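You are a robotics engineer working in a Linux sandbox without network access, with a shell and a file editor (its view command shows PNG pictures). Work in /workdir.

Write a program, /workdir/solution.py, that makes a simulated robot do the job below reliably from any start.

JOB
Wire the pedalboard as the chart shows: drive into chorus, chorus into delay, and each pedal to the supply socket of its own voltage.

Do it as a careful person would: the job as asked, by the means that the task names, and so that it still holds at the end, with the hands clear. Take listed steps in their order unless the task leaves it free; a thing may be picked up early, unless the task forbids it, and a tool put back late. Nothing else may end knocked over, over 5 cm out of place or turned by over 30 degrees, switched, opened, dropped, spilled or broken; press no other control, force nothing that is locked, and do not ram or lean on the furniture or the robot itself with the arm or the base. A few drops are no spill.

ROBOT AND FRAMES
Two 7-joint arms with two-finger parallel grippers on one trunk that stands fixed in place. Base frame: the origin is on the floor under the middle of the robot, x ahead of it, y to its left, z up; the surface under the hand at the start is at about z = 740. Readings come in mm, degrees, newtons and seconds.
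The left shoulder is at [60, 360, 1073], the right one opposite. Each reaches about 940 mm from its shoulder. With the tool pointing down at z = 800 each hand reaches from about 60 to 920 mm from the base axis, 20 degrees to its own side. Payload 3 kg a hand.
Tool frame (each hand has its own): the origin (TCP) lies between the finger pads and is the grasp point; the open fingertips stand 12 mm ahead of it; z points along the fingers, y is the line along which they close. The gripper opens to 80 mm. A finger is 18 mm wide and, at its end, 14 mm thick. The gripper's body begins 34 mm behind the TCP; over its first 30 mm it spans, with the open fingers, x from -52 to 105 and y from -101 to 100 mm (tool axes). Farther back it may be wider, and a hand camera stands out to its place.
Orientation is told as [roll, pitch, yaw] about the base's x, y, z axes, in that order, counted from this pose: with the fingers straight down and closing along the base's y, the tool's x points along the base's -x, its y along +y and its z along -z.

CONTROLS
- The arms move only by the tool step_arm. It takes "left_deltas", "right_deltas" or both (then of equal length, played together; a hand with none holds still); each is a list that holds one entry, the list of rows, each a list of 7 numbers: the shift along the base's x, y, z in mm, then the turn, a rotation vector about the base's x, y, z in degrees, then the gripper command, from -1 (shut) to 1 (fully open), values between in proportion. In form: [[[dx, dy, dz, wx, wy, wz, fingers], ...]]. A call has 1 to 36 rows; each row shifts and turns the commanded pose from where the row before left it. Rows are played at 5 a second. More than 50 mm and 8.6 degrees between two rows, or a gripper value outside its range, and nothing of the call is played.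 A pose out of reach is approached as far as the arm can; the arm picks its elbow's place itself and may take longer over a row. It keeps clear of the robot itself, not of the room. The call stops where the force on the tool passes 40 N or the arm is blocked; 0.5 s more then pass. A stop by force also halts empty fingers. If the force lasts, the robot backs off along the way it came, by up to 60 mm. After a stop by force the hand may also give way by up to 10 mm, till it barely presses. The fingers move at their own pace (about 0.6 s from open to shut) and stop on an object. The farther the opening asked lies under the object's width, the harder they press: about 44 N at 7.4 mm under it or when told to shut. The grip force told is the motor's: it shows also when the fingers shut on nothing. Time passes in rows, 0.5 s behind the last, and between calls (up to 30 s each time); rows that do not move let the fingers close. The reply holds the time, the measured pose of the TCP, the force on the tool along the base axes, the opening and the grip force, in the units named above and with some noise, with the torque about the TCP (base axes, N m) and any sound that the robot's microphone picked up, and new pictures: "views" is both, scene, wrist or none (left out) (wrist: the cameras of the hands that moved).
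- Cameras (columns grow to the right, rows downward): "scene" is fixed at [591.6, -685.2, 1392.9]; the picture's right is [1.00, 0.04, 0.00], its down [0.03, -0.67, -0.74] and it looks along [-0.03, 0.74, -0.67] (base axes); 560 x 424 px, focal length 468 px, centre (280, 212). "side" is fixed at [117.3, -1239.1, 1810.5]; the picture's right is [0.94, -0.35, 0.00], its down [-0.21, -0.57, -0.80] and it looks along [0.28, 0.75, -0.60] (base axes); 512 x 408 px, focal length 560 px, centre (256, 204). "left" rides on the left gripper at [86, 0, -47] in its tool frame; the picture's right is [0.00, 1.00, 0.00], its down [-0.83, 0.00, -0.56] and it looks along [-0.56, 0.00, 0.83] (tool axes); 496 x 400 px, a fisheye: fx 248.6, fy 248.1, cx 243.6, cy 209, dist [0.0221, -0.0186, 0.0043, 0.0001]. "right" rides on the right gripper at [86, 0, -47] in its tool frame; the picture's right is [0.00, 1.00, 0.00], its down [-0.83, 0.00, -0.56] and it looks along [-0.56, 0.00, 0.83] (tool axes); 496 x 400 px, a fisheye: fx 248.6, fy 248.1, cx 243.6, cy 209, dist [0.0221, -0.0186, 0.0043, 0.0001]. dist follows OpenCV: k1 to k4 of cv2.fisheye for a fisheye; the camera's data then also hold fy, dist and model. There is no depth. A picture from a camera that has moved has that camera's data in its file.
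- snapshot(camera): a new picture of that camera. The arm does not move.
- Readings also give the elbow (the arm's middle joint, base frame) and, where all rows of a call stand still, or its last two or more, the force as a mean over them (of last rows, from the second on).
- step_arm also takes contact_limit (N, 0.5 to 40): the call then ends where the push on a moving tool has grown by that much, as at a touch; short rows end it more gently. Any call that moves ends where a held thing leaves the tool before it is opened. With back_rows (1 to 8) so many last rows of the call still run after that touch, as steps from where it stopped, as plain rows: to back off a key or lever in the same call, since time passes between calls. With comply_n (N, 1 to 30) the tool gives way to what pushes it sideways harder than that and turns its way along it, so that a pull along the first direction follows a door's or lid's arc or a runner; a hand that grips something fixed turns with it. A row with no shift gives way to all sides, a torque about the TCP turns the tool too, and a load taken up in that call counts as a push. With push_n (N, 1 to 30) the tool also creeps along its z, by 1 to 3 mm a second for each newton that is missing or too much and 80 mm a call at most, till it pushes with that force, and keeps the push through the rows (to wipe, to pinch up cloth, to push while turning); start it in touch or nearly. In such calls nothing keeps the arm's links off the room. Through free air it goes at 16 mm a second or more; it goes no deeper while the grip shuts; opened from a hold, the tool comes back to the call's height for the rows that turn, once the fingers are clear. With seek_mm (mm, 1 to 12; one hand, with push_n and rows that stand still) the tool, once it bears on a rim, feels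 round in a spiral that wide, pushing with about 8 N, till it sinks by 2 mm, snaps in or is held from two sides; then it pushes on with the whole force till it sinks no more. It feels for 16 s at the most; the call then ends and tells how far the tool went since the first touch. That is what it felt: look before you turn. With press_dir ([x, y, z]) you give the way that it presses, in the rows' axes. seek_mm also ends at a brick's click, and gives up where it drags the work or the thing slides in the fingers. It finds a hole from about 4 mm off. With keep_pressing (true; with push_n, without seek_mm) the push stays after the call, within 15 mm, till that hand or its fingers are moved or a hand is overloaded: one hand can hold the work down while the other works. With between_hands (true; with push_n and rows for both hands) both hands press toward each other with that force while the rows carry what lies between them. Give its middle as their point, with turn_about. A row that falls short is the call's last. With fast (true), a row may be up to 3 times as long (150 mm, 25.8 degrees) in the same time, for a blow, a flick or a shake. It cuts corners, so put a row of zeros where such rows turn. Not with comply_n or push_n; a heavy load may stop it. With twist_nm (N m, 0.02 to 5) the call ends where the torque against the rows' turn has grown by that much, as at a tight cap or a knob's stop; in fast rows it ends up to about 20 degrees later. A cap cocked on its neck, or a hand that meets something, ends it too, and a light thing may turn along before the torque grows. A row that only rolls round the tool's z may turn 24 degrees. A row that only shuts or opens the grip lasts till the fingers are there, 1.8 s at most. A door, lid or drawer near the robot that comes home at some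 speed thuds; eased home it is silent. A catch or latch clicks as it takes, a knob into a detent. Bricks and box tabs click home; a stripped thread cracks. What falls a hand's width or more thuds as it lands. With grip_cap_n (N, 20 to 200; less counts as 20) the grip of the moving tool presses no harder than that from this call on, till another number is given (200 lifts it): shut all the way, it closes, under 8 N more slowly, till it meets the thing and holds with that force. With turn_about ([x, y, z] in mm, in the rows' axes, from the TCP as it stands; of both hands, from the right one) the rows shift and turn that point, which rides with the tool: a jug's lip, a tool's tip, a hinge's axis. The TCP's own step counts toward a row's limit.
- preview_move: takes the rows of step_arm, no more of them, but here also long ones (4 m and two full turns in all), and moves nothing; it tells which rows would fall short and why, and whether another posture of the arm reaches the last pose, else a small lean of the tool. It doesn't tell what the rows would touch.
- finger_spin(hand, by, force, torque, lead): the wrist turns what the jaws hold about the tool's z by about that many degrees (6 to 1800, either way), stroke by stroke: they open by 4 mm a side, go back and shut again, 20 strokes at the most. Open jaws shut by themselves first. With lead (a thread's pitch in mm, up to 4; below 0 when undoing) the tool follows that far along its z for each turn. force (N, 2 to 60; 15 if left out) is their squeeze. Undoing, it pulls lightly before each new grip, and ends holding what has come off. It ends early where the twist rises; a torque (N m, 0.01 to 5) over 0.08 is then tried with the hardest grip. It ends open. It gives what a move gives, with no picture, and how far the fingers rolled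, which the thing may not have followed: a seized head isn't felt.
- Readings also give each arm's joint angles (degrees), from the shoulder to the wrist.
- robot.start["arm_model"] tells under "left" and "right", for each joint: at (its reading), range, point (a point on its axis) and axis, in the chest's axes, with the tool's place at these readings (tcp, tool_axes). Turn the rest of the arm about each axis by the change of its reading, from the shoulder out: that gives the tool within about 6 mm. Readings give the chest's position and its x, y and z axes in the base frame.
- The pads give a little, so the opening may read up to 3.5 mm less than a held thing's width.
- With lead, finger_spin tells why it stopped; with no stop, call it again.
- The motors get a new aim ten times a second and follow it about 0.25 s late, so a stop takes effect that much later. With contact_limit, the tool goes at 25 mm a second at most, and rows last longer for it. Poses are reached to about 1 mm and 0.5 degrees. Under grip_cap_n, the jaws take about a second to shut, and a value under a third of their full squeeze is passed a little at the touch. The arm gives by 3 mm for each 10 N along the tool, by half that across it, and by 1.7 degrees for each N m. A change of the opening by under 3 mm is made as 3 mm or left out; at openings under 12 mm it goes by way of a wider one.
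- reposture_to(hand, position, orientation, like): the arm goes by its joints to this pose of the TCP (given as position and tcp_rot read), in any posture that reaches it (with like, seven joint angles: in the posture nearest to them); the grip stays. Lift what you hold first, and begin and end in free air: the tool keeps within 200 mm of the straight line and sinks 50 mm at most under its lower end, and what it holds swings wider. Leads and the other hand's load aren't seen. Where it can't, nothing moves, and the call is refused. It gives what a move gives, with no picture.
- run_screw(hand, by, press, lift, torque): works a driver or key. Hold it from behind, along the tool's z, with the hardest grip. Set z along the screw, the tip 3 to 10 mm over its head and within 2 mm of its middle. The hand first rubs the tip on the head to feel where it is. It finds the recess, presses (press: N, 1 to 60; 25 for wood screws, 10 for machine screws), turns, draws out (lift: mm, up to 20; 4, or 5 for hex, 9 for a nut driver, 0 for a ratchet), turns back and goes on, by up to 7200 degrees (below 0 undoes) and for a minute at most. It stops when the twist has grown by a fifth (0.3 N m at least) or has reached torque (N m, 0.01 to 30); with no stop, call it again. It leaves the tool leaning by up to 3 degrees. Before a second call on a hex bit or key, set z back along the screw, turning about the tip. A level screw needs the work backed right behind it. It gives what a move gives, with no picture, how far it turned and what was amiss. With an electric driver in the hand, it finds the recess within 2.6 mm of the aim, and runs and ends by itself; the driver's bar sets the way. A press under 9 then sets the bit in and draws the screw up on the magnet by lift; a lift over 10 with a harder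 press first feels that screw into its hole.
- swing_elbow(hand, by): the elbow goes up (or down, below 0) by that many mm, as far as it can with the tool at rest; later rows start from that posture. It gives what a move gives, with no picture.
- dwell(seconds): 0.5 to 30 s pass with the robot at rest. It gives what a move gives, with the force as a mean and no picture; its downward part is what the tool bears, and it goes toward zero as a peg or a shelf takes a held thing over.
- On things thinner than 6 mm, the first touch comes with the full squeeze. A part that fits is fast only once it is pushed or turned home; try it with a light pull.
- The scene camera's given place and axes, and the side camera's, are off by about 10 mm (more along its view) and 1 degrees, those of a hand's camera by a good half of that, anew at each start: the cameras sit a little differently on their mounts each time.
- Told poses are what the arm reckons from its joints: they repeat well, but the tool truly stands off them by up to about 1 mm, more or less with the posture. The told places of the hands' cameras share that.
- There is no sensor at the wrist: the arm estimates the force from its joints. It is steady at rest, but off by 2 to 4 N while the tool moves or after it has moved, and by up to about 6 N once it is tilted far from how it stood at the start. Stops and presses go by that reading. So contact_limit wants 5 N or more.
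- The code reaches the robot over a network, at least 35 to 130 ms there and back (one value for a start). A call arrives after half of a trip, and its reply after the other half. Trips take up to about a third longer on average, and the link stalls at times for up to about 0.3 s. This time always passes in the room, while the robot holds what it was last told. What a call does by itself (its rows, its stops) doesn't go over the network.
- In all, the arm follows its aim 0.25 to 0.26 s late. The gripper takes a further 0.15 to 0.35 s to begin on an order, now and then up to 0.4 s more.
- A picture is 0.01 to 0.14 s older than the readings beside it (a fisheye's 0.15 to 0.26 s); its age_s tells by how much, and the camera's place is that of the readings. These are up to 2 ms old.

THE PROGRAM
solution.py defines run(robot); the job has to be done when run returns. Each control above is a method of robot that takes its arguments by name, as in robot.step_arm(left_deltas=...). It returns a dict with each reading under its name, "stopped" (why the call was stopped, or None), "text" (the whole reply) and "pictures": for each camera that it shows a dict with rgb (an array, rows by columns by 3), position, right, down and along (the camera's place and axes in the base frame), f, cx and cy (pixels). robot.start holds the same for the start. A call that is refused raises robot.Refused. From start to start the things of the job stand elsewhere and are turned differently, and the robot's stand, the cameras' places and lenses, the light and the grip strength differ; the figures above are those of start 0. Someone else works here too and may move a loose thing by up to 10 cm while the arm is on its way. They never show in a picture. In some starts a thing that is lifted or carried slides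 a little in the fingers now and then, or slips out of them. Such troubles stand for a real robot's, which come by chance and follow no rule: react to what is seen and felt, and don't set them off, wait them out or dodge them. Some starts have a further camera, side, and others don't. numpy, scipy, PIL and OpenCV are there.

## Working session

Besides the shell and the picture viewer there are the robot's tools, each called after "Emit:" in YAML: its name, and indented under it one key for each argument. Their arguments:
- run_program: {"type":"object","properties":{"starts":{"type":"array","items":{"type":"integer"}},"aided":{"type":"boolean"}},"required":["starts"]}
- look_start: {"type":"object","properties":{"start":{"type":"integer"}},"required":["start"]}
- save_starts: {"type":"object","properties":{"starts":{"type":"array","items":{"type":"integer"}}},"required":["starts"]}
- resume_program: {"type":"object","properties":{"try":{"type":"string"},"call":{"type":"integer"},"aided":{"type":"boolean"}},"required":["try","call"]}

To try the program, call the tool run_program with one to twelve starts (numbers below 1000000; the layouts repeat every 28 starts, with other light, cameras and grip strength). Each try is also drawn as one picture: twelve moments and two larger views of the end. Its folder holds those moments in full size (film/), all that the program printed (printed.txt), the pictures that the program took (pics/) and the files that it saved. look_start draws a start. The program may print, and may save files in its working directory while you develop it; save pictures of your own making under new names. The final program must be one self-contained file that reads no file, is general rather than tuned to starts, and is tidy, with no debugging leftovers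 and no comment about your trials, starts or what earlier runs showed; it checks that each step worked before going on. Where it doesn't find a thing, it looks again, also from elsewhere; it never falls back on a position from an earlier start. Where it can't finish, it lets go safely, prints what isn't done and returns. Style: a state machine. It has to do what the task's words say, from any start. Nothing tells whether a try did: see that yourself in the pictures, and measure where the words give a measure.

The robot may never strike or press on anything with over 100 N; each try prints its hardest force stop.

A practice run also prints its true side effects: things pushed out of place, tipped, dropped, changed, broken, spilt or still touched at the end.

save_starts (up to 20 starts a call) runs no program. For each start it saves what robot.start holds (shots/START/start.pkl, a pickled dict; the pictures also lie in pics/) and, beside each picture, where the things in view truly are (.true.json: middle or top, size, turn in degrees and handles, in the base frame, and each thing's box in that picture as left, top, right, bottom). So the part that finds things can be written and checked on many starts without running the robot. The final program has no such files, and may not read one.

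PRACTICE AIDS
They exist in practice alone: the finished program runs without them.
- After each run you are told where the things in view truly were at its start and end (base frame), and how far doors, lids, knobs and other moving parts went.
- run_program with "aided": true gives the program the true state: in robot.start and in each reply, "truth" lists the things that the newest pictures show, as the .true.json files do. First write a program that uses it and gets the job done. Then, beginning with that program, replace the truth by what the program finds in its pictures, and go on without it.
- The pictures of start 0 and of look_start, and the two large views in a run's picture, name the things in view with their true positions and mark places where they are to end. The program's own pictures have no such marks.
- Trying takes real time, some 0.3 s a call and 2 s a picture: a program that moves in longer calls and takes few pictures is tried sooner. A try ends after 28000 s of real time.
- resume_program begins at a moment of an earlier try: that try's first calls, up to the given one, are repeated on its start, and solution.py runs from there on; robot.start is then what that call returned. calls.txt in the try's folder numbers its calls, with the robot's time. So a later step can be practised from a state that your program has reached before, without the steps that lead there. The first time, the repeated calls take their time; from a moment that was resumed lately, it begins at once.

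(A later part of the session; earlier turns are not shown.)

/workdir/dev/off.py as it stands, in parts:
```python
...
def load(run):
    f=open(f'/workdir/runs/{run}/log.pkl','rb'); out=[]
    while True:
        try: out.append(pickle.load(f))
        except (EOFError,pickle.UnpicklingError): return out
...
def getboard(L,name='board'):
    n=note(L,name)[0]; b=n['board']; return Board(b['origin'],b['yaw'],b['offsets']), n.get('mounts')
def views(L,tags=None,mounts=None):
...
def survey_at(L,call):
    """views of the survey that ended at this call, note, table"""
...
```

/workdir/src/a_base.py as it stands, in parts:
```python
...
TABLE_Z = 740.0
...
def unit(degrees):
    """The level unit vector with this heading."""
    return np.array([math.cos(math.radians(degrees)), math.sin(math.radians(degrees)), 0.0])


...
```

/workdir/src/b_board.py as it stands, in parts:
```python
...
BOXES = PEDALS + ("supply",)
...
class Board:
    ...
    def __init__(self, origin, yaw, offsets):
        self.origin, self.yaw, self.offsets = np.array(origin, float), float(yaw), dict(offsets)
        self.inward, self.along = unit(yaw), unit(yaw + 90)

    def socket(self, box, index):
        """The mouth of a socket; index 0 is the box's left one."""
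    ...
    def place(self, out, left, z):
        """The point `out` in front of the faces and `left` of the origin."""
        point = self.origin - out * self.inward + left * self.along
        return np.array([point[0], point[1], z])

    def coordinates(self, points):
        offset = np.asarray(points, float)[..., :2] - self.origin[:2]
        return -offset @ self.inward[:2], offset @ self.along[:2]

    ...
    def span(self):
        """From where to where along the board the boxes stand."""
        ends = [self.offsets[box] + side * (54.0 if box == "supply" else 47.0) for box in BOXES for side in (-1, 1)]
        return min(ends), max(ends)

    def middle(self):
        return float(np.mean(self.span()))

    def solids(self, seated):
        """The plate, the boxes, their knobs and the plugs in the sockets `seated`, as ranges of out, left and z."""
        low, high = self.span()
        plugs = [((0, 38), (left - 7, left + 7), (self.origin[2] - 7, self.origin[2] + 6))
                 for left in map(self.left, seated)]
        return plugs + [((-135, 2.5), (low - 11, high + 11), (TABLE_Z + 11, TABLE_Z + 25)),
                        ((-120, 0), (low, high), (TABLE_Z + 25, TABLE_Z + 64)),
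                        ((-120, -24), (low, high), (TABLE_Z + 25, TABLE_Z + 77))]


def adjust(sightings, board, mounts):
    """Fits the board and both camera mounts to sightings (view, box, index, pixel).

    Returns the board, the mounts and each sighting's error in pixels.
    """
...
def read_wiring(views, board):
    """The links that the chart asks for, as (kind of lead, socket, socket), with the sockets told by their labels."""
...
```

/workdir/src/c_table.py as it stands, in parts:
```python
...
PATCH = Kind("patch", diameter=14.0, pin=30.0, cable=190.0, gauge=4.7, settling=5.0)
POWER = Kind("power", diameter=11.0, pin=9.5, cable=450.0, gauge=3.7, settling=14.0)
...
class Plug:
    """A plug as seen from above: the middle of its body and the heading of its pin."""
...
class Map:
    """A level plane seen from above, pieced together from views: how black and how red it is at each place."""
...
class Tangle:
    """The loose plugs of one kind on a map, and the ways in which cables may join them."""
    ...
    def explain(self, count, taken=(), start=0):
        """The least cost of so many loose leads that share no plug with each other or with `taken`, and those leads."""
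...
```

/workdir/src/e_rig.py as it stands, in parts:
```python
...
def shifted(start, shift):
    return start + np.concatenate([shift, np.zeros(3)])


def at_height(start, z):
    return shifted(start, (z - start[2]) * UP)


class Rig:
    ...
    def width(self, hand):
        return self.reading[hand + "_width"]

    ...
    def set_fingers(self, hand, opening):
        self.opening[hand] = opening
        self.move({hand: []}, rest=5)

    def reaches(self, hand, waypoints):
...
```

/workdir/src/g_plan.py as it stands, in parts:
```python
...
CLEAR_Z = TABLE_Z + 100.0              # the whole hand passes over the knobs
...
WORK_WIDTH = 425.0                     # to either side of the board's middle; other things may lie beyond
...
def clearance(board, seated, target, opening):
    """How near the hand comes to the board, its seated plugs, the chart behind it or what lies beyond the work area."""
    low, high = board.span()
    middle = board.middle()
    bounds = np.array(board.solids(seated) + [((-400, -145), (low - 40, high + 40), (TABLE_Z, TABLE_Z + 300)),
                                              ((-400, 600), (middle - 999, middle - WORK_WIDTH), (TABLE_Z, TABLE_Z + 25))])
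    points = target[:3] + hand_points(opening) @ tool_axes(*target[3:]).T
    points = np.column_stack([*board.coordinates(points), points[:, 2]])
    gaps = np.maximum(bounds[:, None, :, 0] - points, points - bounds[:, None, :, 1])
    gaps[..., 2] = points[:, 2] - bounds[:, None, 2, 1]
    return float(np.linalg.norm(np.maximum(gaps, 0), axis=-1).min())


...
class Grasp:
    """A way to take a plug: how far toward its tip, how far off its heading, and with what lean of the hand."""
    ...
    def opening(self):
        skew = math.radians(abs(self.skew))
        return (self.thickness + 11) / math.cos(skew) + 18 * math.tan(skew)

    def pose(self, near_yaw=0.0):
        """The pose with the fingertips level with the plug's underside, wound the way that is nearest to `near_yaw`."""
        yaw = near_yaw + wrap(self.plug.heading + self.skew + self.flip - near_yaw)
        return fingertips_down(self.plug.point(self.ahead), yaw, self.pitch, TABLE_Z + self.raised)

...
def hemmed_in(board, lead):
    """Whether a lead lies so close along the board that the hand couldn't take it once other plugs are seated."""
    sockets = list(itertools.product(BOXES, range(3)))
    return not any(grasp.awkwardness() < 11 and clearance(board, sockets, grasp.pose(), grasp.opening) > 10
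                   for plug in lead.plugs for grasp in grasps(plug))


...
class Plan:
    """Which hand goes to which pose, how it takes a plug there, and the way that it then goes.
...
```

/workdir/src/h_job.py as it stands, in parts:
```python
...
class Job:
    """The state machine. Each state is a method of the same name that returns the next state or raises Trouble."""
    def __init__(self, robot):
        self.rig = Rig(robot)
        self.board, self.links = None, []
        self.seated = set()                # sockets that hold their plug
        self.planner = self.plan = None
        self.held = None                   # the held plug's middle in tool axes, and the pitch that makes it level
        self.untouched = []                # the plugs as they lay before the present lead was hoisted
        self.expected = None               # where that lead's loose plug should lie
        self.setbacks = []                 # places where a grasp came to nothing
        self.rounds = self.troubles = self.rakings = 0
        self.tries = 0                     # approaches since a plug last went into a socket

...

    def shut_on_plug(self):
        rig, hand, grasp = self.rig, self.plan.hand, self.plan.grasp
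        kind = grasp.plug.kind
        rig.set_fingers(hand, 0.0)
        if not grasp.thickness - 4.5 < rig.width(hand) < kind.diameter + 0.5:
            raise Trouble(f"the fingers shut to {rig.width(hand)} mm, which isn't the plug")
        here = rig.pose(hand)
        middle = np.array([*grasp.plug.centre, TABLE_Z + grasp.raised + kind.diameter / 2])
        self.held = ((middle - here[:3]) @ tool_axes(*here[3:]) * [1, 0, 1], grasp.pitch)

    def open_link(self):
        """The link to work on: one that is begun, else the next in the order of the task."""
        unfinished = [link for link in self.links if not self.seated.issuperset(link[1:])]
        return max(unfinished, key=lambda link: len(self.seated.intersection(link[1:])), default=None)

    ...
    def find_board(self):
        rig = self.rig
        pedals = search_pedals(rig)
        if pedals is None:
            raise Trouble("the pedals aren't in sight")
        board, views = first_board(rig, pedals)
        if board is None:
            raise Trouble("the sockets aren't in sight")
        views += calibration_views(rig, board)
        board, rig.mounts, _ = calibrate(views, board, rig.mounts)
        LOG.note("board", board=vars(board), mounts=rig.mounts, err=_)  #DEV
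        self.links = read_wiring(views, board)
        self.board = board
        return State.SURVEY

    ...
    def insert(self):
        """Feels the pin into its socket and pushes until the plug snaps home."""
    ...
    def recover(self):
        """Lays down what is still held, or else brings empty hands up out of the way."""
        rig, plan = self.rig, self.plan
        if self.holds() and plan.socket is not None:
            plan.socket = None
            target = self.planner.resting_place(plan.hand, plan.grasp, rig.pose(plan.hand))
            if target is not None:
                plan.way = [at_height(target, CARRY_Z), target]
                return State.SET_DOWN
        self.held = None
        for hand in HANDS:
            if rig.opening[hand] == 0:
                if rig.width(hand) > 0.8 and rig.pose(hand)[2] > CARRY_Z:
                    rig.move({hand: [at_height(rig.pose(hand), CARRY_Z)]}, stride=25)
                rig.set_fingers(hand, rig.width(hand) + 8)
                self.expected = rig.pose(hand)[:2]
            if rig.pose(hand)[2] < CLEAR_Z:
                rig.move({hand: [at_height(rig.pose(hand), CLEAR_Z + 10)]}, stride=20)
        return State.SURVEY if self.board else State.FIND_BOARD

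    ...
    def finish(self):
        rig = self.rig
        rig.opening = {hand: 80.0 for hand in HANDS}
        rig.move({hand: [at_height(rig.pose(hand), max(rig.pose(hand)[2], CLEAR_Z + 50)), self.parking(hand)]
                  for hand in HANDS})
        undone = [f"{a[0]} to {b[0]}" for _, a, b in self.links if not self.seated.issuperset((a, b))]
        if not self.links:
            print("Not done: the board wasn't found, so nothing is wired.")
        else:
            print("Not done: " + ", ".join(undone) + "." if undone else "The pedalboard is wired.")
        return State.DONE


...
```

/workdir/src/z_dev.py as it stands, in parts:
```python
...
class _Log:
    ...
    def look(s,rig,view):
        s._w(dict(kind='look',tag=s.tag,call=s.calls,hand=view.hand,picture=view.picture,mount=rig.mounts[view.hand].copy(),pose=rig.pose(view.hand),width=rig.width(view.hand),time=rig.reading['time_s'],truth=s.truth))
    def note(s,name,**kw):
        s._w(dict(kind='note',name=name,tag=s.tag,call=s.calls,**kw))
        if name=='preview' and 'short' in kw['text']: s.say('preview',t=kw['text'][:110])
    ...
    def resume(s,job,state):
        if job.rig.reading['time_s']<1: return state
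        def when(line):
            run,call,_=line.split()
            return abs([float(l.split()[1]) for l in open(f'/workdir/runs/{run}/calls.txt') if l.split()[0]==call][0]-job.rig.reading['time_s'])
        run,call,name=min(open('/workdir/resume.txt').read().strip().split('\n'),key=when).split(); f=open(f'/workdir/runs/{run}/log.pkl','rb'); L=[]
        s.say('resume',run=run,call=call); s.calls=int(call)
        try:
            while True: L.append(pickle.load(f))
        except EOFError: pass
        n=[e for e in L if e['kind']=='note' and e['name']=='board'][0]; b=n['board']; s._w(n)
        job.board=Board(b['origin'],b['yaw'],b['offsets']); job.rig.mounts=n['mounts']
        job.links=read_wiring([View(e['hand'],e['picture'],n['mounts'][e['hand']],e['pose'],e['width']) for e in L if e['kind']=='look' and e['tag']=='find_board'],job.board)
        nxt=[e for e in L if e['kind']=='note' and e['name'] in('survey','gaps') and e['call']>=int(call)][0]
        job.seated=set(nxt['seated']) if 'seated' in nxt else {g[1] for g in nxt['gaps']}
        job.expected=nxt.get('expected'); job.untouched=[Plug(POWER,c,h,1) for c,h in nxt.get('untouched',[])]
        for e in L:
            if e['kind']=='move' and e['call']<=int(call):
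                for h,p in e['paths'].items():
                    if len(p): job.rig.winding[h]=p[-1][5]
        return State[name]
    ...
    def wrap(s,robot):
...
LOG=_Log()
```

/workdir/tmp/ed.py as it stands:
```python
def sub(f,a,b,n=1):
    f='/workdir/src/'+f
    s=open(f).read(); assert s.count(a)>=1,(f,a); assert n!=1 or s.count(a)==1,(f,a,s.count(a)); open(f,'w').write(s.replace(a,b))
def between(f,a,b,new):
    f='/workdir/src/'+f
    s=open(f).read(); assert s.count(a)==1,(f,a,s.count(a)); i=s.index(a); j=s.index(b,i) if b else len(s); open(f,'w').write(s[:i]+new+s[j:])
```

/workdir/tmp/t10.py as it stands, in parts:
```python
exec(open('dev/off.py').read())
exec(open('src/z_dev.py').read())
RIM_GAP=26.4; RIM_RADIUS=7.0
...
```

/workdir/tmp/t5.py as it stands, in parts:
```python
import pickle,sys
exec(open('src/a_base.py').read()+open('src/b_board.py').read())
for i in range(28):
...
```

View /workdir/tmp/o.png

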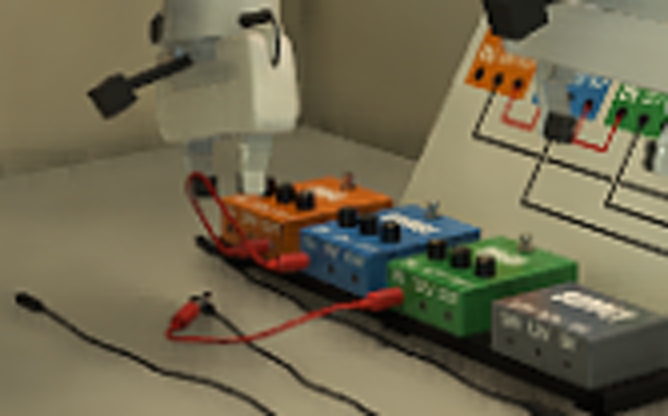

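```bash
cd /workdir; python3 - <<'E'
import sys; sys.path.insert(0,'tmp')
from ed import *
sub('b_board.py',"""        self.inward, self.along = unit(yaw), unit(yaw + 90)
""","""        self.inward, self.along = unit(yaw), unit(yaw + 90)
        self.links = []                    # what the chart asks for: (kind of lead, socket, socket) each
""")
sub('b_board.py',"""                        ((-120, -24), (low, high), (TABLE_Z + 25, TABLE_Z + 77))]
""","""                        ((-120, -24), (low, high), (TABLE_Z + 25, TABLE_Z + 77))]

    def loops(self, seated):
        \"\"\"The same ranges for the loops of seated patch leads, in which a finger would get caught.\"\"\"
        return [((38, 116), sorted(map(self.left, ends)), (TABLE_Z, TABLE_Z + 30))
                for kind, *ends in self.links if kind is PATCH and seated.issuperset(ends)]
""")
between('g_plan.py','    """How near the hand comes to the board, its','    points = target[:3] + hand_points','''    """How near the hand comes to the board, what is plugged in, the chart, or what lies beyond the work area."""
    (low, high), middle = board.span(), board.middle()
    chart = ((-400, -145), (low - 40, high + 40), (TABLE_Z, TABLE_Z + 300))
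    beyond = ((-400, 600), (middle - 999, middle - WORK_WIDTH), (TABLE_Z, TABLE_Z + 25))
    bounds = np.array([*board.solids(seated), *board.loops(seated), chart, beyond])
''')
sub('g_plan.py',"sockets = list(itertools.product(BOXES, range(3)))","sockets = {socket for link in board.links for socket in link[1:]}")
s=open('src/h_job.py').read()
s=s.replace("self.board, self.links = None, []","self.board = None").replace("""        self.links = read_wiring(views, board)
""","""        board.links = read_wiring(views, board)
""")
s=s.replace("""        undone = [f"{a[0]} to {b[0]}" for _, a, b in self.links if not self.seated.issuperset((a, b))]
        if not self.links:
            print("Not done: the board wasn't found, so nothing is wired.")
        else:
""","""        if self.board is None:
            print("Not done: the board wasn't found, so nothing is wired.")
        else:
            undone = [f"{a[0]} to {b[0]}" for _, a, b in self.board.links if not self.seated.issuperset((a, b))]
""")
s=s.replace("for link in self.links if not","for link in self.board.links if not").replace("in self.links","in board.links")
open('src/h_job.py','w').write(s)
sub('z_dev.py',"job.links=read_wiring","job.board.links=read_wiring")
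sub('e_rig.py',"""        self.move({hand: []}, rest=5)
""","""        if self.move({hand: []}, rest=5):      # a stop halts the fingers too
            self.move({hand: []}, rest=5)
""")
sub('h_job.py',"""            if rig.pose(hand)[2] < CLEAR_Z:
                rig.move({hand: [at_height(rig.pose(hand), CLEAR_Z + 10)]}, stride=20)
""","""            if rig.pose(hand)[2] < CLEAR_Z + 50:
                self.lift_clear(hand)
""")
sub('h_job.py',"""    def shut_on_plug(self):
""","""    def lift_clear(self, hand):
        \"\"\"Raises a hand by feel. If a cable has caught on it, it dips and moves toward the board to slacken that.\"\"\"
        rig = self.rig
        for _ in range(4):
            if not rig.move({hand: [at_height(rig.pose(hand), CLEAR_Z + 50)]}, stride=5, contact_limit=9):
                return
            if self.board:
                here = rig.pose(hand)
                slack = np.clip(self.board.coordinates(here[:3])[0] - 55, 0, 25) * self.board.inward
                rig.move({hand: [at_height(shifted(here, slack), TABLE_Z + 52)]}, stride=5, contact_limit=15)

    def shut_on_plug(self):
""")
E
grep -n "self.links" src/*.py; sed -i "s|return Board(b\['origin'\],b\['yaw'\],b\['offsets'\]), n.get('mounts')|B=Board(b['origin'],b['yaw'],b['offsets']); B.links=[(PATCH,('drive',2),('chorus',0)),(PATCH,('chorus',2),('delay',0)),(POWER,('drive',1),('supply',0)),(POWER,('chorus',1),('supply',2)),(POWER,('delay',1),('supply',1))]; return B, n.get('mounts')|" dev/off.py
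cat > tmp/hm.py <<'E'
exec(open('/workdir/dev/off.py').read())
from multiprocessing import Pool
def one(run):
    L=load(run); board,V,n=survey_at(L,note(L,'survey')[0]['call'])
    corners = np.array([board.place(out, board.middle() + left, 0)[:2] for out in (-125, 430) for left in (-425, 425)])
    T=Map(V,board,set(),corners.min(0),corners.max(0),1.0,5.0)
    leads=Tangle(T,PATCH).explain(2)[1]+Tangle(T,POWER).explain(3)[1]
    a=''.join('H' if hemmed_in(board,l) else '.' for l in leads)
    board.loops=lambda s:[]
    return int(run[9:])%28,a,''.join('H' if hemmed_in(board,l) else '.' for l in leads)
R={}
for p in sorted(glob.glob('/workdir/runs/021_*')+glob.glob('/workdir/runs/029_*')+glob.glob('/workdir/runs/030_*')): R[int(p.split('start')[1])%28]=os.path.basename(p)
print(len(R),[r for r in sorted(Pool(6).map(one,R.values())) if 'H' in r[1]+r[2] or len(r[1])!=5])
E
python3 tmp/hm.py
cat > dev/e11.py <<'E'
def run(robot):
    robot=LOG.wrap(robot); job=Job(robot); LOG.resume(job,None); rig=job.rig
    rig.opening['left']=0; job.plan=Plan(0,'left',Grasp(Plug(PATCH,np.array([613.,65]),28,1),13,-25,-10),pose([622,70,754],2.7,-10),[])
    m=rig.move
    def move(*a,**k):
        r=m(*a,**k); print(rig.pose('left'),rig.width('left'),rig.reading['left_contact_force'],(r or '')[:70]); return r
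    rig.move=move
    job.recover(); rig.look('left'); rig.move({'left':[at_height(rig.pose('left'),950)]},stride=5,contact_limit=10)
E
./mk.sh dev/e11.py; echo "031_start161 175 RECOVER" > resume.txt; python3 - <<'E'
import sys; sys.path.insert(0,'/workdir/tmp')
from ed import *
sub('z_dev.py',"nxt=[e for e in L if e['kind']=='note' and e['name'] in('survey','gaps') and e['call']>=int(call)][0]","N=[e for e in L if e['kind']=='note' and e['name'] in('survey','gaps')]; nxt=([e for e in N if e['call']>=int(call)]+N[-1:])[0]")
E
./mk.sh dev/e11.py
```

```text
src/b_board.py:107:        self.links = []                    # what the chart asks for: (kind of lead, socket, socket) each
src/b_board.py:145:                for kind, *ends in self.links if kind is PATCH and seated.issuperset(ends)]
28 [(3, '.H...', '.H...'), (7, '.H...', '.H...'), (8, '.H...', '.H...'), (14, '.H...', '.H...'), (24, 'H....', 'H....')]
```

Emit:
resume_program:
  try: "031_start161"
  call: 175

```text
start 161: the program ran to its end; ended at 330 s after 6 calls; force stops 1, the hardest at 56 N; side effects: none; picture: runs/032_start161/film.png
truly, at the start (base frame, mm): patch lead middle [633.0, 175.0, 745.0]; patch plug middle [603.0, 298.0, 747.0], turned 15.0 degrees; patch plug middle [648.0, 50.0, 747.0], turned -173.0 degrees; patch lead middle [636.0, -256.0, 743.0]; patch plug middle [632.0, -130.0, 747.0], turned -178.0 degrees; patch plug middle [643.0, -382.0, 747.0], turned 3.0 degrees; power lead middle [567.0, -150.0, 742.0]; power plug middle [605.0, 92.0, 745.0], turned 170.0 degrees; power plug middle [524.0, -392.0, 745.0], turned 169.0 degrees; power lead middle [500.0, -51.0, 742.0]; power plug middle [491.0, 189.0, 745.0], turned -169.0 degrees; power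 plug middle [408.0, -258.0, 745.0], turned -51.0 degrees; power lead middle [667.0, -11.0, 742.0]; power plug middle [689.0, 234.0, 746.0], turned 14.0 degrees; power plug middle [654.0, -256.0, 745.0], turned -179.0 degrees; thumb wheel middle [516.0, -506.0, 758.0], turned -90.0 degrees
truly, at the end (base frame, mm): patch lead middle [579.0, -5.0, 758.0]; patch plug middle [587.0, 83.0, 752.0], turned -116.0 degrees; patch plug middle [677.0, -54.0, 776.0], turned -91.0 degrees; patch lead middle [599.0, 94.0, 778.0]; patch plug middle [677.0, 119.0, 776.0], turned 94.0 degrees; patch plug middle [673.0, 63.0, 776.0], turned 87.0 degrees; power lead middle [564.0, -146.0, 742.0]; power plug middle [598.0, 97.0, 745.0], turned 174.0 degrees; power plug middle [526.0, -389.0, 746.0], turned -10.0 degrees; power lead middle [491.0, -50.0, 742.0]; power plug middle [491.0, 191.0, 746.0], turned 2.0 degrees; power plug middle [408.0, -258.0, 746.0], turned -51.0 degrees; power lead middle [667.0, -11.0, 742.0]; power plug middle [689.0, 234.0, 746.0], turned 18.0 degrees; power plug middle [655.0, -256.0, 746.0], turned -179.0 degrees; thumb wheel middle [516.0, -506.0, 758.0], turned -90.0 degrees
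[579.1  73.7 808.9  -0.7 -10.9   3. ] 20.7 [3.3, 0.3, -1.3] 
[581.   73.8 815.7  -0.8 -10.9   2.9] 20.4 [8.7, -1.5, -7.0] stopped in row 4 (left hand): the force on the tool changed by as much
[602.7  73.  793.   -0.7 -10.8   2.9] 20.7 [-1.4, -0.4, 0.3] 
[602.5  73.  890.4  -0.7 -10.8   2.9] 20.7 [-1.9, 0.2, -1.0] 
[602.2  73.4 950.4  -0.7 -10.9   2.9] 20.7 [-0.1, -1.9, -1.2]
```

```bash
cd /workdir && cat mk.sh && ls src dev && wc -l src/*.py && grep -n "#DEV\|LOG" src/[a-h]_*.py
```

```text
#!/bin/bash
cd /workdir; cat src/[a-z]_*.py "$@" > solution.py; python3 -m py_compile solution.py
dev:
e1.py
e10.py
e11.py
e2.py
e3.py
e4.py
e5.py
e6.py
e7.py
e8.py
e9.py
geo0.py
layouts.py
lib0.py
off.py
slip.py
x.py

src:
a_base.py
b_board.py
c_table.py
d_held.py
e_rig.py
f_survey.py
g_plan.py
h_job.py
z_dev.py
  111 src/a_base.py
  220 src/b_board.py
  345 src/c_table.py
   37 src/d_held.py
  171 src/e_rig.py
   86 src/f_survey.py
  333 src/g_plan.py
  417 src/h_job.py
   81 src/z_dev.py
 1801 total
src/a_base.py:61:        self.picture = picture  #DEV
src/b_board.py:216:    LOG.labels = (labels, fits, [breadth((box, k)) for box in PEDALS for k in (0, 2)])  #DEV
src/c_table.py:79:        self.rgb = np.zeros((*shape, 3), np.uint8)  #DEV
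src/c_table.py:93:            self.rgb[window][better] = rgb[better]  #DEV
src/c_table.py:214:    LOG.step = (step.max(), trials[step.argmax()], filled[np.abs(trials[:, 0]) < 2].max())  #DEV
src/c_table.py:342:        LOG.choices = choices  #DEV
src/d_held.py:36:    LOG.fit = fit.fun  #DEV
src/e_rig.py:112:            LOG.move(self, paths, options, stopped)  #DEV
src/e_rig.py:134:            if abs(joints[2]) > 30 or abs(self.reading[hand + "_joint angles"][2]) > 9: LOG.say("repost", hand=hand, a=joints, b=self.reading[hand + "_joint angles"])  #DEV
src/e_rig.py:151:        LOG.note("preview", text=reply["text"], hand=hand, waypoints=waypoints)  #DEV
src/e_rig.py:161:        LOG.look(self, view)  #DEV
src/h_job.py:46:        state = LOG.resume(self, state)  #DEV
src/h_job.py:48:            LOG.tag = state.name.lower()  #DEV
src/h_job.py:53:                LOG.say("TROUBLE", what=str(trouble)[:150])  #DEV
src/h_job.py:66:        LOG.slip(self, waypoints, stride)  #DEV
src/h_job.py:114:                LOG.plan(self)  #DEV
src/h_job.py:147:        LOG.note("board", board=vars(board), mounts=rig.mounts, err=_)  #DEV
src/h_job.py:158:        if LOG.enough():  #DEV
src/h_job.py:159:            return State.FINISH  #DEV
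src/h_job.py:181:                    LOG.survey(self, link, loose[kind], tangle.plugs, [p for lead in hemmed for p in lead.plugs])  #DEV
src/h_job.py:188:            LOG.survey(self, link, loose[kind], tangle.plugs, wanted)  #DEV
src/h_job.py:207:        LOG.say("rake", short=short, w=rig.width(plan.hand))  #DEV
src/h_job.py:225:        LOG.close(self, found)  #DEV
src/h_job.py:248:        LOG.say("grip", short=short, crowded=grasp.crowded, dz=rig.pose(plan.hand)[2] - target[2])  #DEV
src/h_job.py:295:                LOG.guess = self.held  #DEV
src/h_job.py:297:                LOG.say("held", guess=LOG.guess, measured=self.held, fit=LOG.fit)  #DEV
src/h_job.py:307:            LOG.say("seek", off=rig.pose(hand) - home, snap=seated, w=rig.width(hand))  #DEV
src/h_job.py:311:                LOG.say("push", off=rig.pose(hand) - home, snap=seated, w=rig.width(hand))  #DEV
src/h_job.py:388:        LOG.note("gaps", gaps=[(l[0].name, s, g) for (l, s), g in gaps.items()])  #DEV
src/h_job.py:389:        LOG.say("gaps", gaps=list(gaps.values()))  #DEV
src/h_job.py:415:    robot = LOG.wrap(robot)  #DEV
src/h_job.py:417:    LOG.end()  #DEV
```

```bash
cd /workdir && cat src/a_base.py src/b_board.py
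```

```text
"""Wires the pedalboard: two patch leads between the pedals, one power lead per pedal to the supply.

Units are mm, degrees and newtons; positions are in the robot's base frame.
"""
import enum
import functools
import itertools
import math
from dataclasses import dataclass, replace

import cv2
import numpy as np
from scipy import ndimage
from scipy.optimize import least_squares, minimize
from scipy.spatial.transform import Rotation

HANDS = ("left", "right")
SIDE = {"left": 1.0, "right": -1.0}
UP = np.array([0.0, 0.0, 1.0])
TABLE_Z = 740.0
FINGERTIP = 12.0                       # the fingertips stand this far ahead of the TCP
CAMERA_IN_TOOL = np.array([86.0, 0.0, -47.0])
FINGER_SHAPE = ((9, (0, 14), (-10, 12)), (11, (3, 27), (-34, -8)))      # half x, y outward from the pad, z
HAND_SHAPE = (((-20, 20), (-102, 102), (-90, -34)), ((65, 106), (-22, 22), (-90, -45)),
              ((-53, -28), (-22, 22), (-90, -47)))                      # body, camera and connector, in tool axes


class Trouble(Exception):
    """A step went wrong in a way that the job has to react to."""


def unit(degrees):
    """The level unit vector with this heading."""
    return np.array([math.cos(math.radians(degrees)), math.sin(math.radians(degrees)), 0.0])


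def wrap(degrees):
    return (degrees + 180.0) % 360.0 - 180.0


def by_cost(entry):
    return entry[0]


def lattice(*axes):
    return np.array(list(itertools.product(*axes)), float)


def tool_axes(roll=0.0, pitch=0.0, yaw=0.0):
    """The tool's axes, as columns, for an orientation as the robot tells it."""
    return Rotation.from_euler("xyz", [roll, pitch, yaw], degrees=True).as_matrix() @ np.diag([-1.0, 1.0, -1.0])


# ---------------------------------------------------------------- cameras

class View:
    """A picture from a hand camera. `mount` corrects the camera's told place: a shift and a turn in its own axes."""

    def __init__(self, hand, picture, mount, tool_pose, opening):
        self.hand, self.opening = hand, opening
        self.picture = picture  #DEV
        self.tcp, self.tool = tool_pose[:3], tool_axes(*tool_pose[3:])
        self.rgb = np.ascontiguousarray(picture["rgb"])
        u, _, vt = np.linalg.svd(np.stack([picture["right"], picture["down"], picture["along"]], axis=1))
        self.told_axes = u @ vt
        self.told_position = np.array(picture["position"], float)
        self.focal = np.array([picture["f"], picture.get("fy", picture["f"])])
        self.centre = np.array([picture["cx"], picture["cy"]])
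        self.dist = np.array(picture.get("dist", np.zeros(4)), float)
        self.set_mount(mount)

    def set_mount(self, mount):
        self.position = self.told_position + self.told_axes @ mount[:3]
        self.axes = self.told_axes @ Rotation.from_rotvec(mount[3:], degrees=True).as_matrix()

    def _stretch(self, angle):
        k, a2 = self.dist, angle * angle
        return 1 + a2 * (k[0] + a2 * (k[1] + a2 * (k[2] + a2 * k[3])))

    def project(self, points):
        local = (np.asarray(points, float) - self.position) @ self.axes
        radius = np.hypot(local[..., 0], local[..., 1]) + 1e-9
        angle = np.arctan2(radius, local[..., 2])
        return local[..., :2] * (angle * self._stretch(angle) / radius)[..., None] * self.focal + self.centre

    def rays(self, pixels):
        flat = (np.asarray(pixels, float) - self.centre) / self.focal
        radius = np.hypot(flat[..., 0], flat[..., 1]) + 1e-12
        angle = radius
        for _ in range(6):
            angle = radius / self._stretch(angle)
        local = np.concatenate([flat * (np.sin(angle) / radius)[..., None], np.cos(angle)[..., None]], axis=-1)
        return local @ self.axes.T

    def resample(self, points, image=None):
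        """The picture, or an image of its size, as it falls on a grid of points."""
        pixels = self.project(points).astype(np.float32)
        return cv2.remap(self.rgb if image is None else image, pixels[..., 0], pixels[..., 1], cv2.INTER_LINEAR)


def plane_grid(origin, row_step, column_step, rows, columns):
    return (np.asarray(origin, float) + np.arange(rows)[:, None, None] * np.asarray(row_step, float)
            + np.arange(columns)[None, :, None] * np.asarray(column_step, float))


def peaks(score, radius, least):
    """Rows and columns of the local maxima that reach `least`, the best first."""
    top = cv2.dilate(score, np.ones((2 * radius + 1, 2 * radius + 1), np.uint8))
    found = np.argwhere((score >= top) & (score >= least))
    return found[np.argsort(-score[found[:, 0], found[:, 1]])]


# ---------------------------------------------------------------- the board

PEDALS = ("drive", "chorus", "delay")
BOXES = PEDALS + ("supply",)
BOX_HUES = {"drive": (5, 21), "chorus": (88, 128), "delay": (38, 75)}    # as on the chart
BOX_SATURATION = {"drive": 160, "chorus": 60, "delay": 95}
SOCKET_PITCH = 31.0
SOCKET_HEIGHT = 36.5
LABEL_HEIGHT = 15.0


def colour_mask(rgb, box):
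    hsv = cv2.cvtColor(rgb, cv2.COLOR_RGB2HSV)
    low, high = BOX_HUES[box]
    return (hsv[..., 0] >= low) & (hsv[..., 0] <= high) & (hsv[..., 1] >= BOX_SATURATION[box]) & (hsv[..., 2] > 30)


def spot_pedals(views):
    """Rough place of each pedal's middle socket from its colour, or None if a pedal isn't seen."""
    step = 3.0
    grid = plane_grid([400, -600, TABLE_Z + SOCKET_HEIGHT], [step, 0, 0], [0, step, 0], 200, 400)
    places = {}
    for box in PEDALS:
        found = []
        for view in views:
            mask = cv2.morphologyEx(colour_mask(view.resample(grid), box).astype(np.uint8), cv2.MORPH_CLOSE,
                                    np.ones((3, 3), np.uint8))
            count, labels, stats, _ = cv2.connectedComponentsWithStats(mask)
            for label in range(1, count):
                blob = grid[labels == label]
                front = blob[blob[:, 0] < blob[:, 0].min() + 25]
                if 4000 < len(blob) * step ** 2 < 30000 and 70 < np.ptp(front[:, 1]) < 135:
                    place = np.array([blob[:, 0].min() + 10, front[:, 1].mean(), TABLE_Z + SOCKET_HEIGHT])
                    found.append((np.linalg.norm(place - view.position), place))
        if not found:
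            return None
        places[box] = min(found, key=by_cost)[1]
    gaps = [np.linalg.norm(places[a] - places[b]) for a, b in itertools.combinations(PEDALS, 2)]
    return places if 80 < min(gaps) and max(gaps) < 330 else None


def ring_kernel(inner, outer, step):
    reach = int(7.0 / step)
    radius = np.hypot(*np.mgrid[-reach:reach + 1, -reach:reach + 1]) * step
    kernel = np.clip((radius - inner) / step + 0.5, 0, 1) * np.clip((outer - radius) / step + 0.5, 0, 1)
    return (kernel / kernel.sum()).astype(np.float32)


def find_holes(view, middle, along):
    """Dark round holes near the upright plane through `middle` along `along`: (pixel, point, box, strength) each."""
    step, margin = 0.5, 17
    nearest = middle + along * ((view.position - middle) @ along)
    grid = plane_grid(nearest - 220 * along - 36 * UP, step * UP, step * along, 144, 880)
    rgb = view.resample(grid)
    value = rgb.max(axis=2).astype(np.float32)
    core, smooth = (cv2.GaussianBlur(value, (0, 0), sigma / step) for sigma in (1.2, 0.9))
    sectors = np.array([np.roll(smooth, np.round(4.7 / step * unit(a)[:2]).astype(int), (0, 1))
                        for a in range(0, 360, 45)])
    darkest, brightest = sectors.min(axis=0), sectors.max(axis=0)
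    strength = (darkest - core) / (darkest + 8) - 0.25 * (brightest - darkest) / (brightest + 8)
    edge_kernel, around = ring_kernel(3.2, 4.2, step) - ring_kernel(-1, 2.4, step), ring_kernel(5.0, 7.0, step)
    holes = []
    for row, column in peaks(strength[margin:-margin, margin:-margin], 8, 0.07)[:40] + margin:
        near = rgb[row - 14:row + 15, column - 14:column + 15]
        shares = {box: (colour_mask(near, box) * around).sum() for box in PEDALS}
        box = max(PEDALS, key=shares.get)
        if shares[box] < 0.6:
            box = "supply"
            if (np.ptp(near, axis=2) * around).sum() > 0.45 * (darkest[row, column] + 8):
                continue
        edge = cv2.matchTemplate(value[row - 17:row + 18, column - 17:column + 18], edge_kernel, cv2.TM_CCORR)
        weight = np.maximum(edge - 0.8 * edge.max(), 0) + 1e-6
        point = (grid[row - 3:row + 4, column - 3:column + 4] * weight[..., None]).sum(axis=(0, 1)) / weight.sum()
        holes.append((view.project(point), point, box, float(strength[row, column])))
    return holes


def find_socket_rows(holes, along):
    """For each box the best row of three evenly spaced holes, ordered against `along`, that is from left to right."""
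    rows = {}
    for box in BOXES:
        own = sorted((hole for hole in holes if hole[2] == box), key=lambda hole: -hole[1] @ along)[:30]
        best = 0.0
        for trio in itertools.combinations(own, 3):
            a, b, c = (hole[1] for hole in trio)
            strength = min(hole[3] for hole in trio) + 0.3 * sum(hole[3] for hole in trio)
            if (abs(np.linalg.norm(a - c) - 2 * SOCKET_PITCH) < 14 and np.linalg.norm(a + c - 2 * b) < 3.5
                    and abs(a[2] - c[2]) < 7 and strength > best):
                best, rows[box] = strength, trio
    return rows


def locate_row(view, trio):
    """Where the middle hole of a level row is, judged by how wide the row looks."""
    a, b, c = view.rays([hole[0] for hole in trio])
    width = np.linalg.norm(a / a[2] - c / c[2])
    return view.position - b / b[2] * 2 * SOCKET_PITCH / width


class Board:
    """The row of boxes. Its frame: `inward` points into the sockets, `along` to the left along the faces."""

    def __init__(self, origin, yaw, offsets):
        self.origin, self.yaw, self.offsets = np.array(origin, float), float(yaw), dict(offsets)
        self.inward, self.along = unit(yaw), unit(yaw + 90)
        self.links = []                    # what the chart asks for: (kind of lead, socket, socket) each

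    def socket(self, box, index):
        """The mouth of a socket; index 0 is the box's left one."""
        return self.origin + self.along * self.left((box, index))

    def place(self, out, left, z):
        """The point `out` in front of the faces and `left` of the origin."""
        point = self.origin - out * self.inward + left * self.along
        return np.array([point[0], point[1], z])

    def coordinates(self, points):
        offset = np.asarray(points, float)[..., :2] - self.origin[:2]
        return -offset @ self.inward[:2], offset @ self.along[:2]

    def left(self, socket):
        return self.offsets[socket[0]] + (1 - socket[1]) * SOCKET_PITCH

    def span(self):
        """From where to where along the board the boxes stand."""
        ends = [self.offsets[box] + side * (54.0 if box == "supply" else 47.0) for box in BOXES for side in (-1, 1)]
        return min(ends), max(ends)

    def middle(self):
        return float(np.mean(self.span()))

    def solids(self, seated):
        """The plate, the boxes, their knobs and the plugs in the sockets `seated`, as ranges of out, left and z."""
        low, high = self.span()
        plugs = [((0, 38), (left - 7, left + 7), (self.origin[2] - 7, self.origin[2] + 6))
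                 for left in map(self.left, seated)]
        return plugs + [((-135, 2.5), (low - 11, high + 11), (TABLE_Z + 11, TABLE_Z + 25)),
                        ((-120, 0), (low, high), (TABLE_Z + 25, TABLE_Z + 64)),
                        ((-120, -24), (low, high), (TABLE_Z + 25, TABLE_Z + 77))]

    def loops(self, seated):
        """The same ranges for the loops of seated patch leads, in which a finger would get caught."""
        return [((38, 116), sorted(map(self.left, ends)), (TABLE_Z, TABLE_Z + 30))
                for kind, *ends in self.links if kind is PATCH and seated.issuperset(ends)]


def adjust(sightings, board, mounts):
    """Fits the board and both camera mounts to sightings (view, box, index, pixel).

    Returns the board, the mounts and each sighting's error in pixels.
    """
    by_view = {}
    for number, (view, *_) in enumerate(sightings):
        by_view.setdefault(id(view), (view, []))[1].append(number)
    pixels = np.array([sighting[3] for sighting in sightings])
    which = np.array([BOXES.index(sighting[1]) for sighting in sightings])
    within = np.array([(1 - sighting[2]) * SOCKET_PITCH for sighting in sightings])
    first_offsets = np.array([board.offsets[box] for box in BOXES])

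    def unpack(x):
        origin = board.origin + x[12] * board.inward + x[13] * UP
        return Board(origin, x[14], zip(BOXES, x[15:])), {"left": x[:6], "right": x[6:12]}

    def errors(x):
        trial, trial_mounts = unpack(x)
        points = trial.origin + (x[15:][which] + within)[:, None] * trial.along
        found = np.empty_like(pixels)
        for view, numbers in by_view.values():
            view.set_mount(trial_mounts[view.hand])
            found[numbers] = view.project(points[numbers])
        return found - pixels

    def residuals(x):
        return np.concatenate([errors(x).ravel(), x[:12] / np.tile([12, 12, 20, 1.5, 1.5, 1.5], 2),
                               (x[15:] - first_offsets) / 500])

    x = np.concatenate([mounts["left"], mounts["right"], [0, 0, board.yaw], first_offsets])
    x = least_squares(residuals, x, loss="soft_l1", f_scale=3.0, max_nfev=25).x
    x = least_squares(residuals, x, loss="cauchy", f_scale=1.0, max_nfev=25).x
    return *unpack(x), np.linalg.norm(errors(x), axis=1)



def label_picture(views, board, box, index):
    """The white print over a socket, seen straight on, from the view that faces it best."""
    middle = board.socket(box, index) + LABEL_HEIGHT * UP

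    def clearness(view):
        offset = middle - view.position
        column, row = view.project(middle)
        in_sight = 40 < column < view.rgb.shape[1] - 40 and 40 < row < view.centre[1] + 60
        return in_sight * (offset @ board.inward) / np.linalg.norm(offset) ** 2

    step = 0.33
    grid = plane_grid(middle + 15.5 * board.along + 8.5 * UP, -step * UP, -step * board.along, 52, 94)
    ink = max(views, key=clearness).resample(grid).min(axis=2).astype(np.float32)
    paper, white = np.percentile(ink, [35, 97]).tolist()
    return cv2.GaussianBlur(np.clip((ink - paper) / (white - paper + 1), 0, 1), (0, 0), 1.0)


def read_wiring(views, board):
    """The links that the chart asks for, as (kind of lead, socket, socket), with the sockets told by their labels."""
    labels = {(box, index): label_picture(views, board, box, index) for box in BOXES for index in range(3)}

    def likeness(a, b):
        return max(cv2.matchTemplate(labels[p], labels[q][5:-5, 4:-4], cv2.TM_CCOEFF_NORMED).max()
                   for p, q in ((a, b), (b, a)))

    def breadth(socket):
        return int(labels[socket][8:-8, 10:-10].max(axis=0).sum())

    inputs = {box: min((0, 2), key=lambda index: breadth((box, index))) for box in PEDALS}    # IN is shorter than OUT
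    fits = np.array([[likeness((box, 1), ("supply", index)) for index in range(3)] for box in PEDALS])
    totals = sorted((fits[range(3), order].sum(), order) for order in itertools.permutations(range(3)))
    LOG.labels = (labels, fits, [breadth((box, k)) for box in PEDALS for k in (0, 2)])  #DEV
    if totals[-1][0] - totals[-2][0] < 0.06:
        raise Trouble("the voltages on the labels can't be told apart")
    return ([(PATCH, (a, 2 - inputs[a]), (b, inputs[b])) for a, b in zip(PEDALS, PEDALS[1:])]
            + [(POWER, (box, 1), ("supply", index)) for box, index in zip(PEDALS, totals[-1][1])])
```

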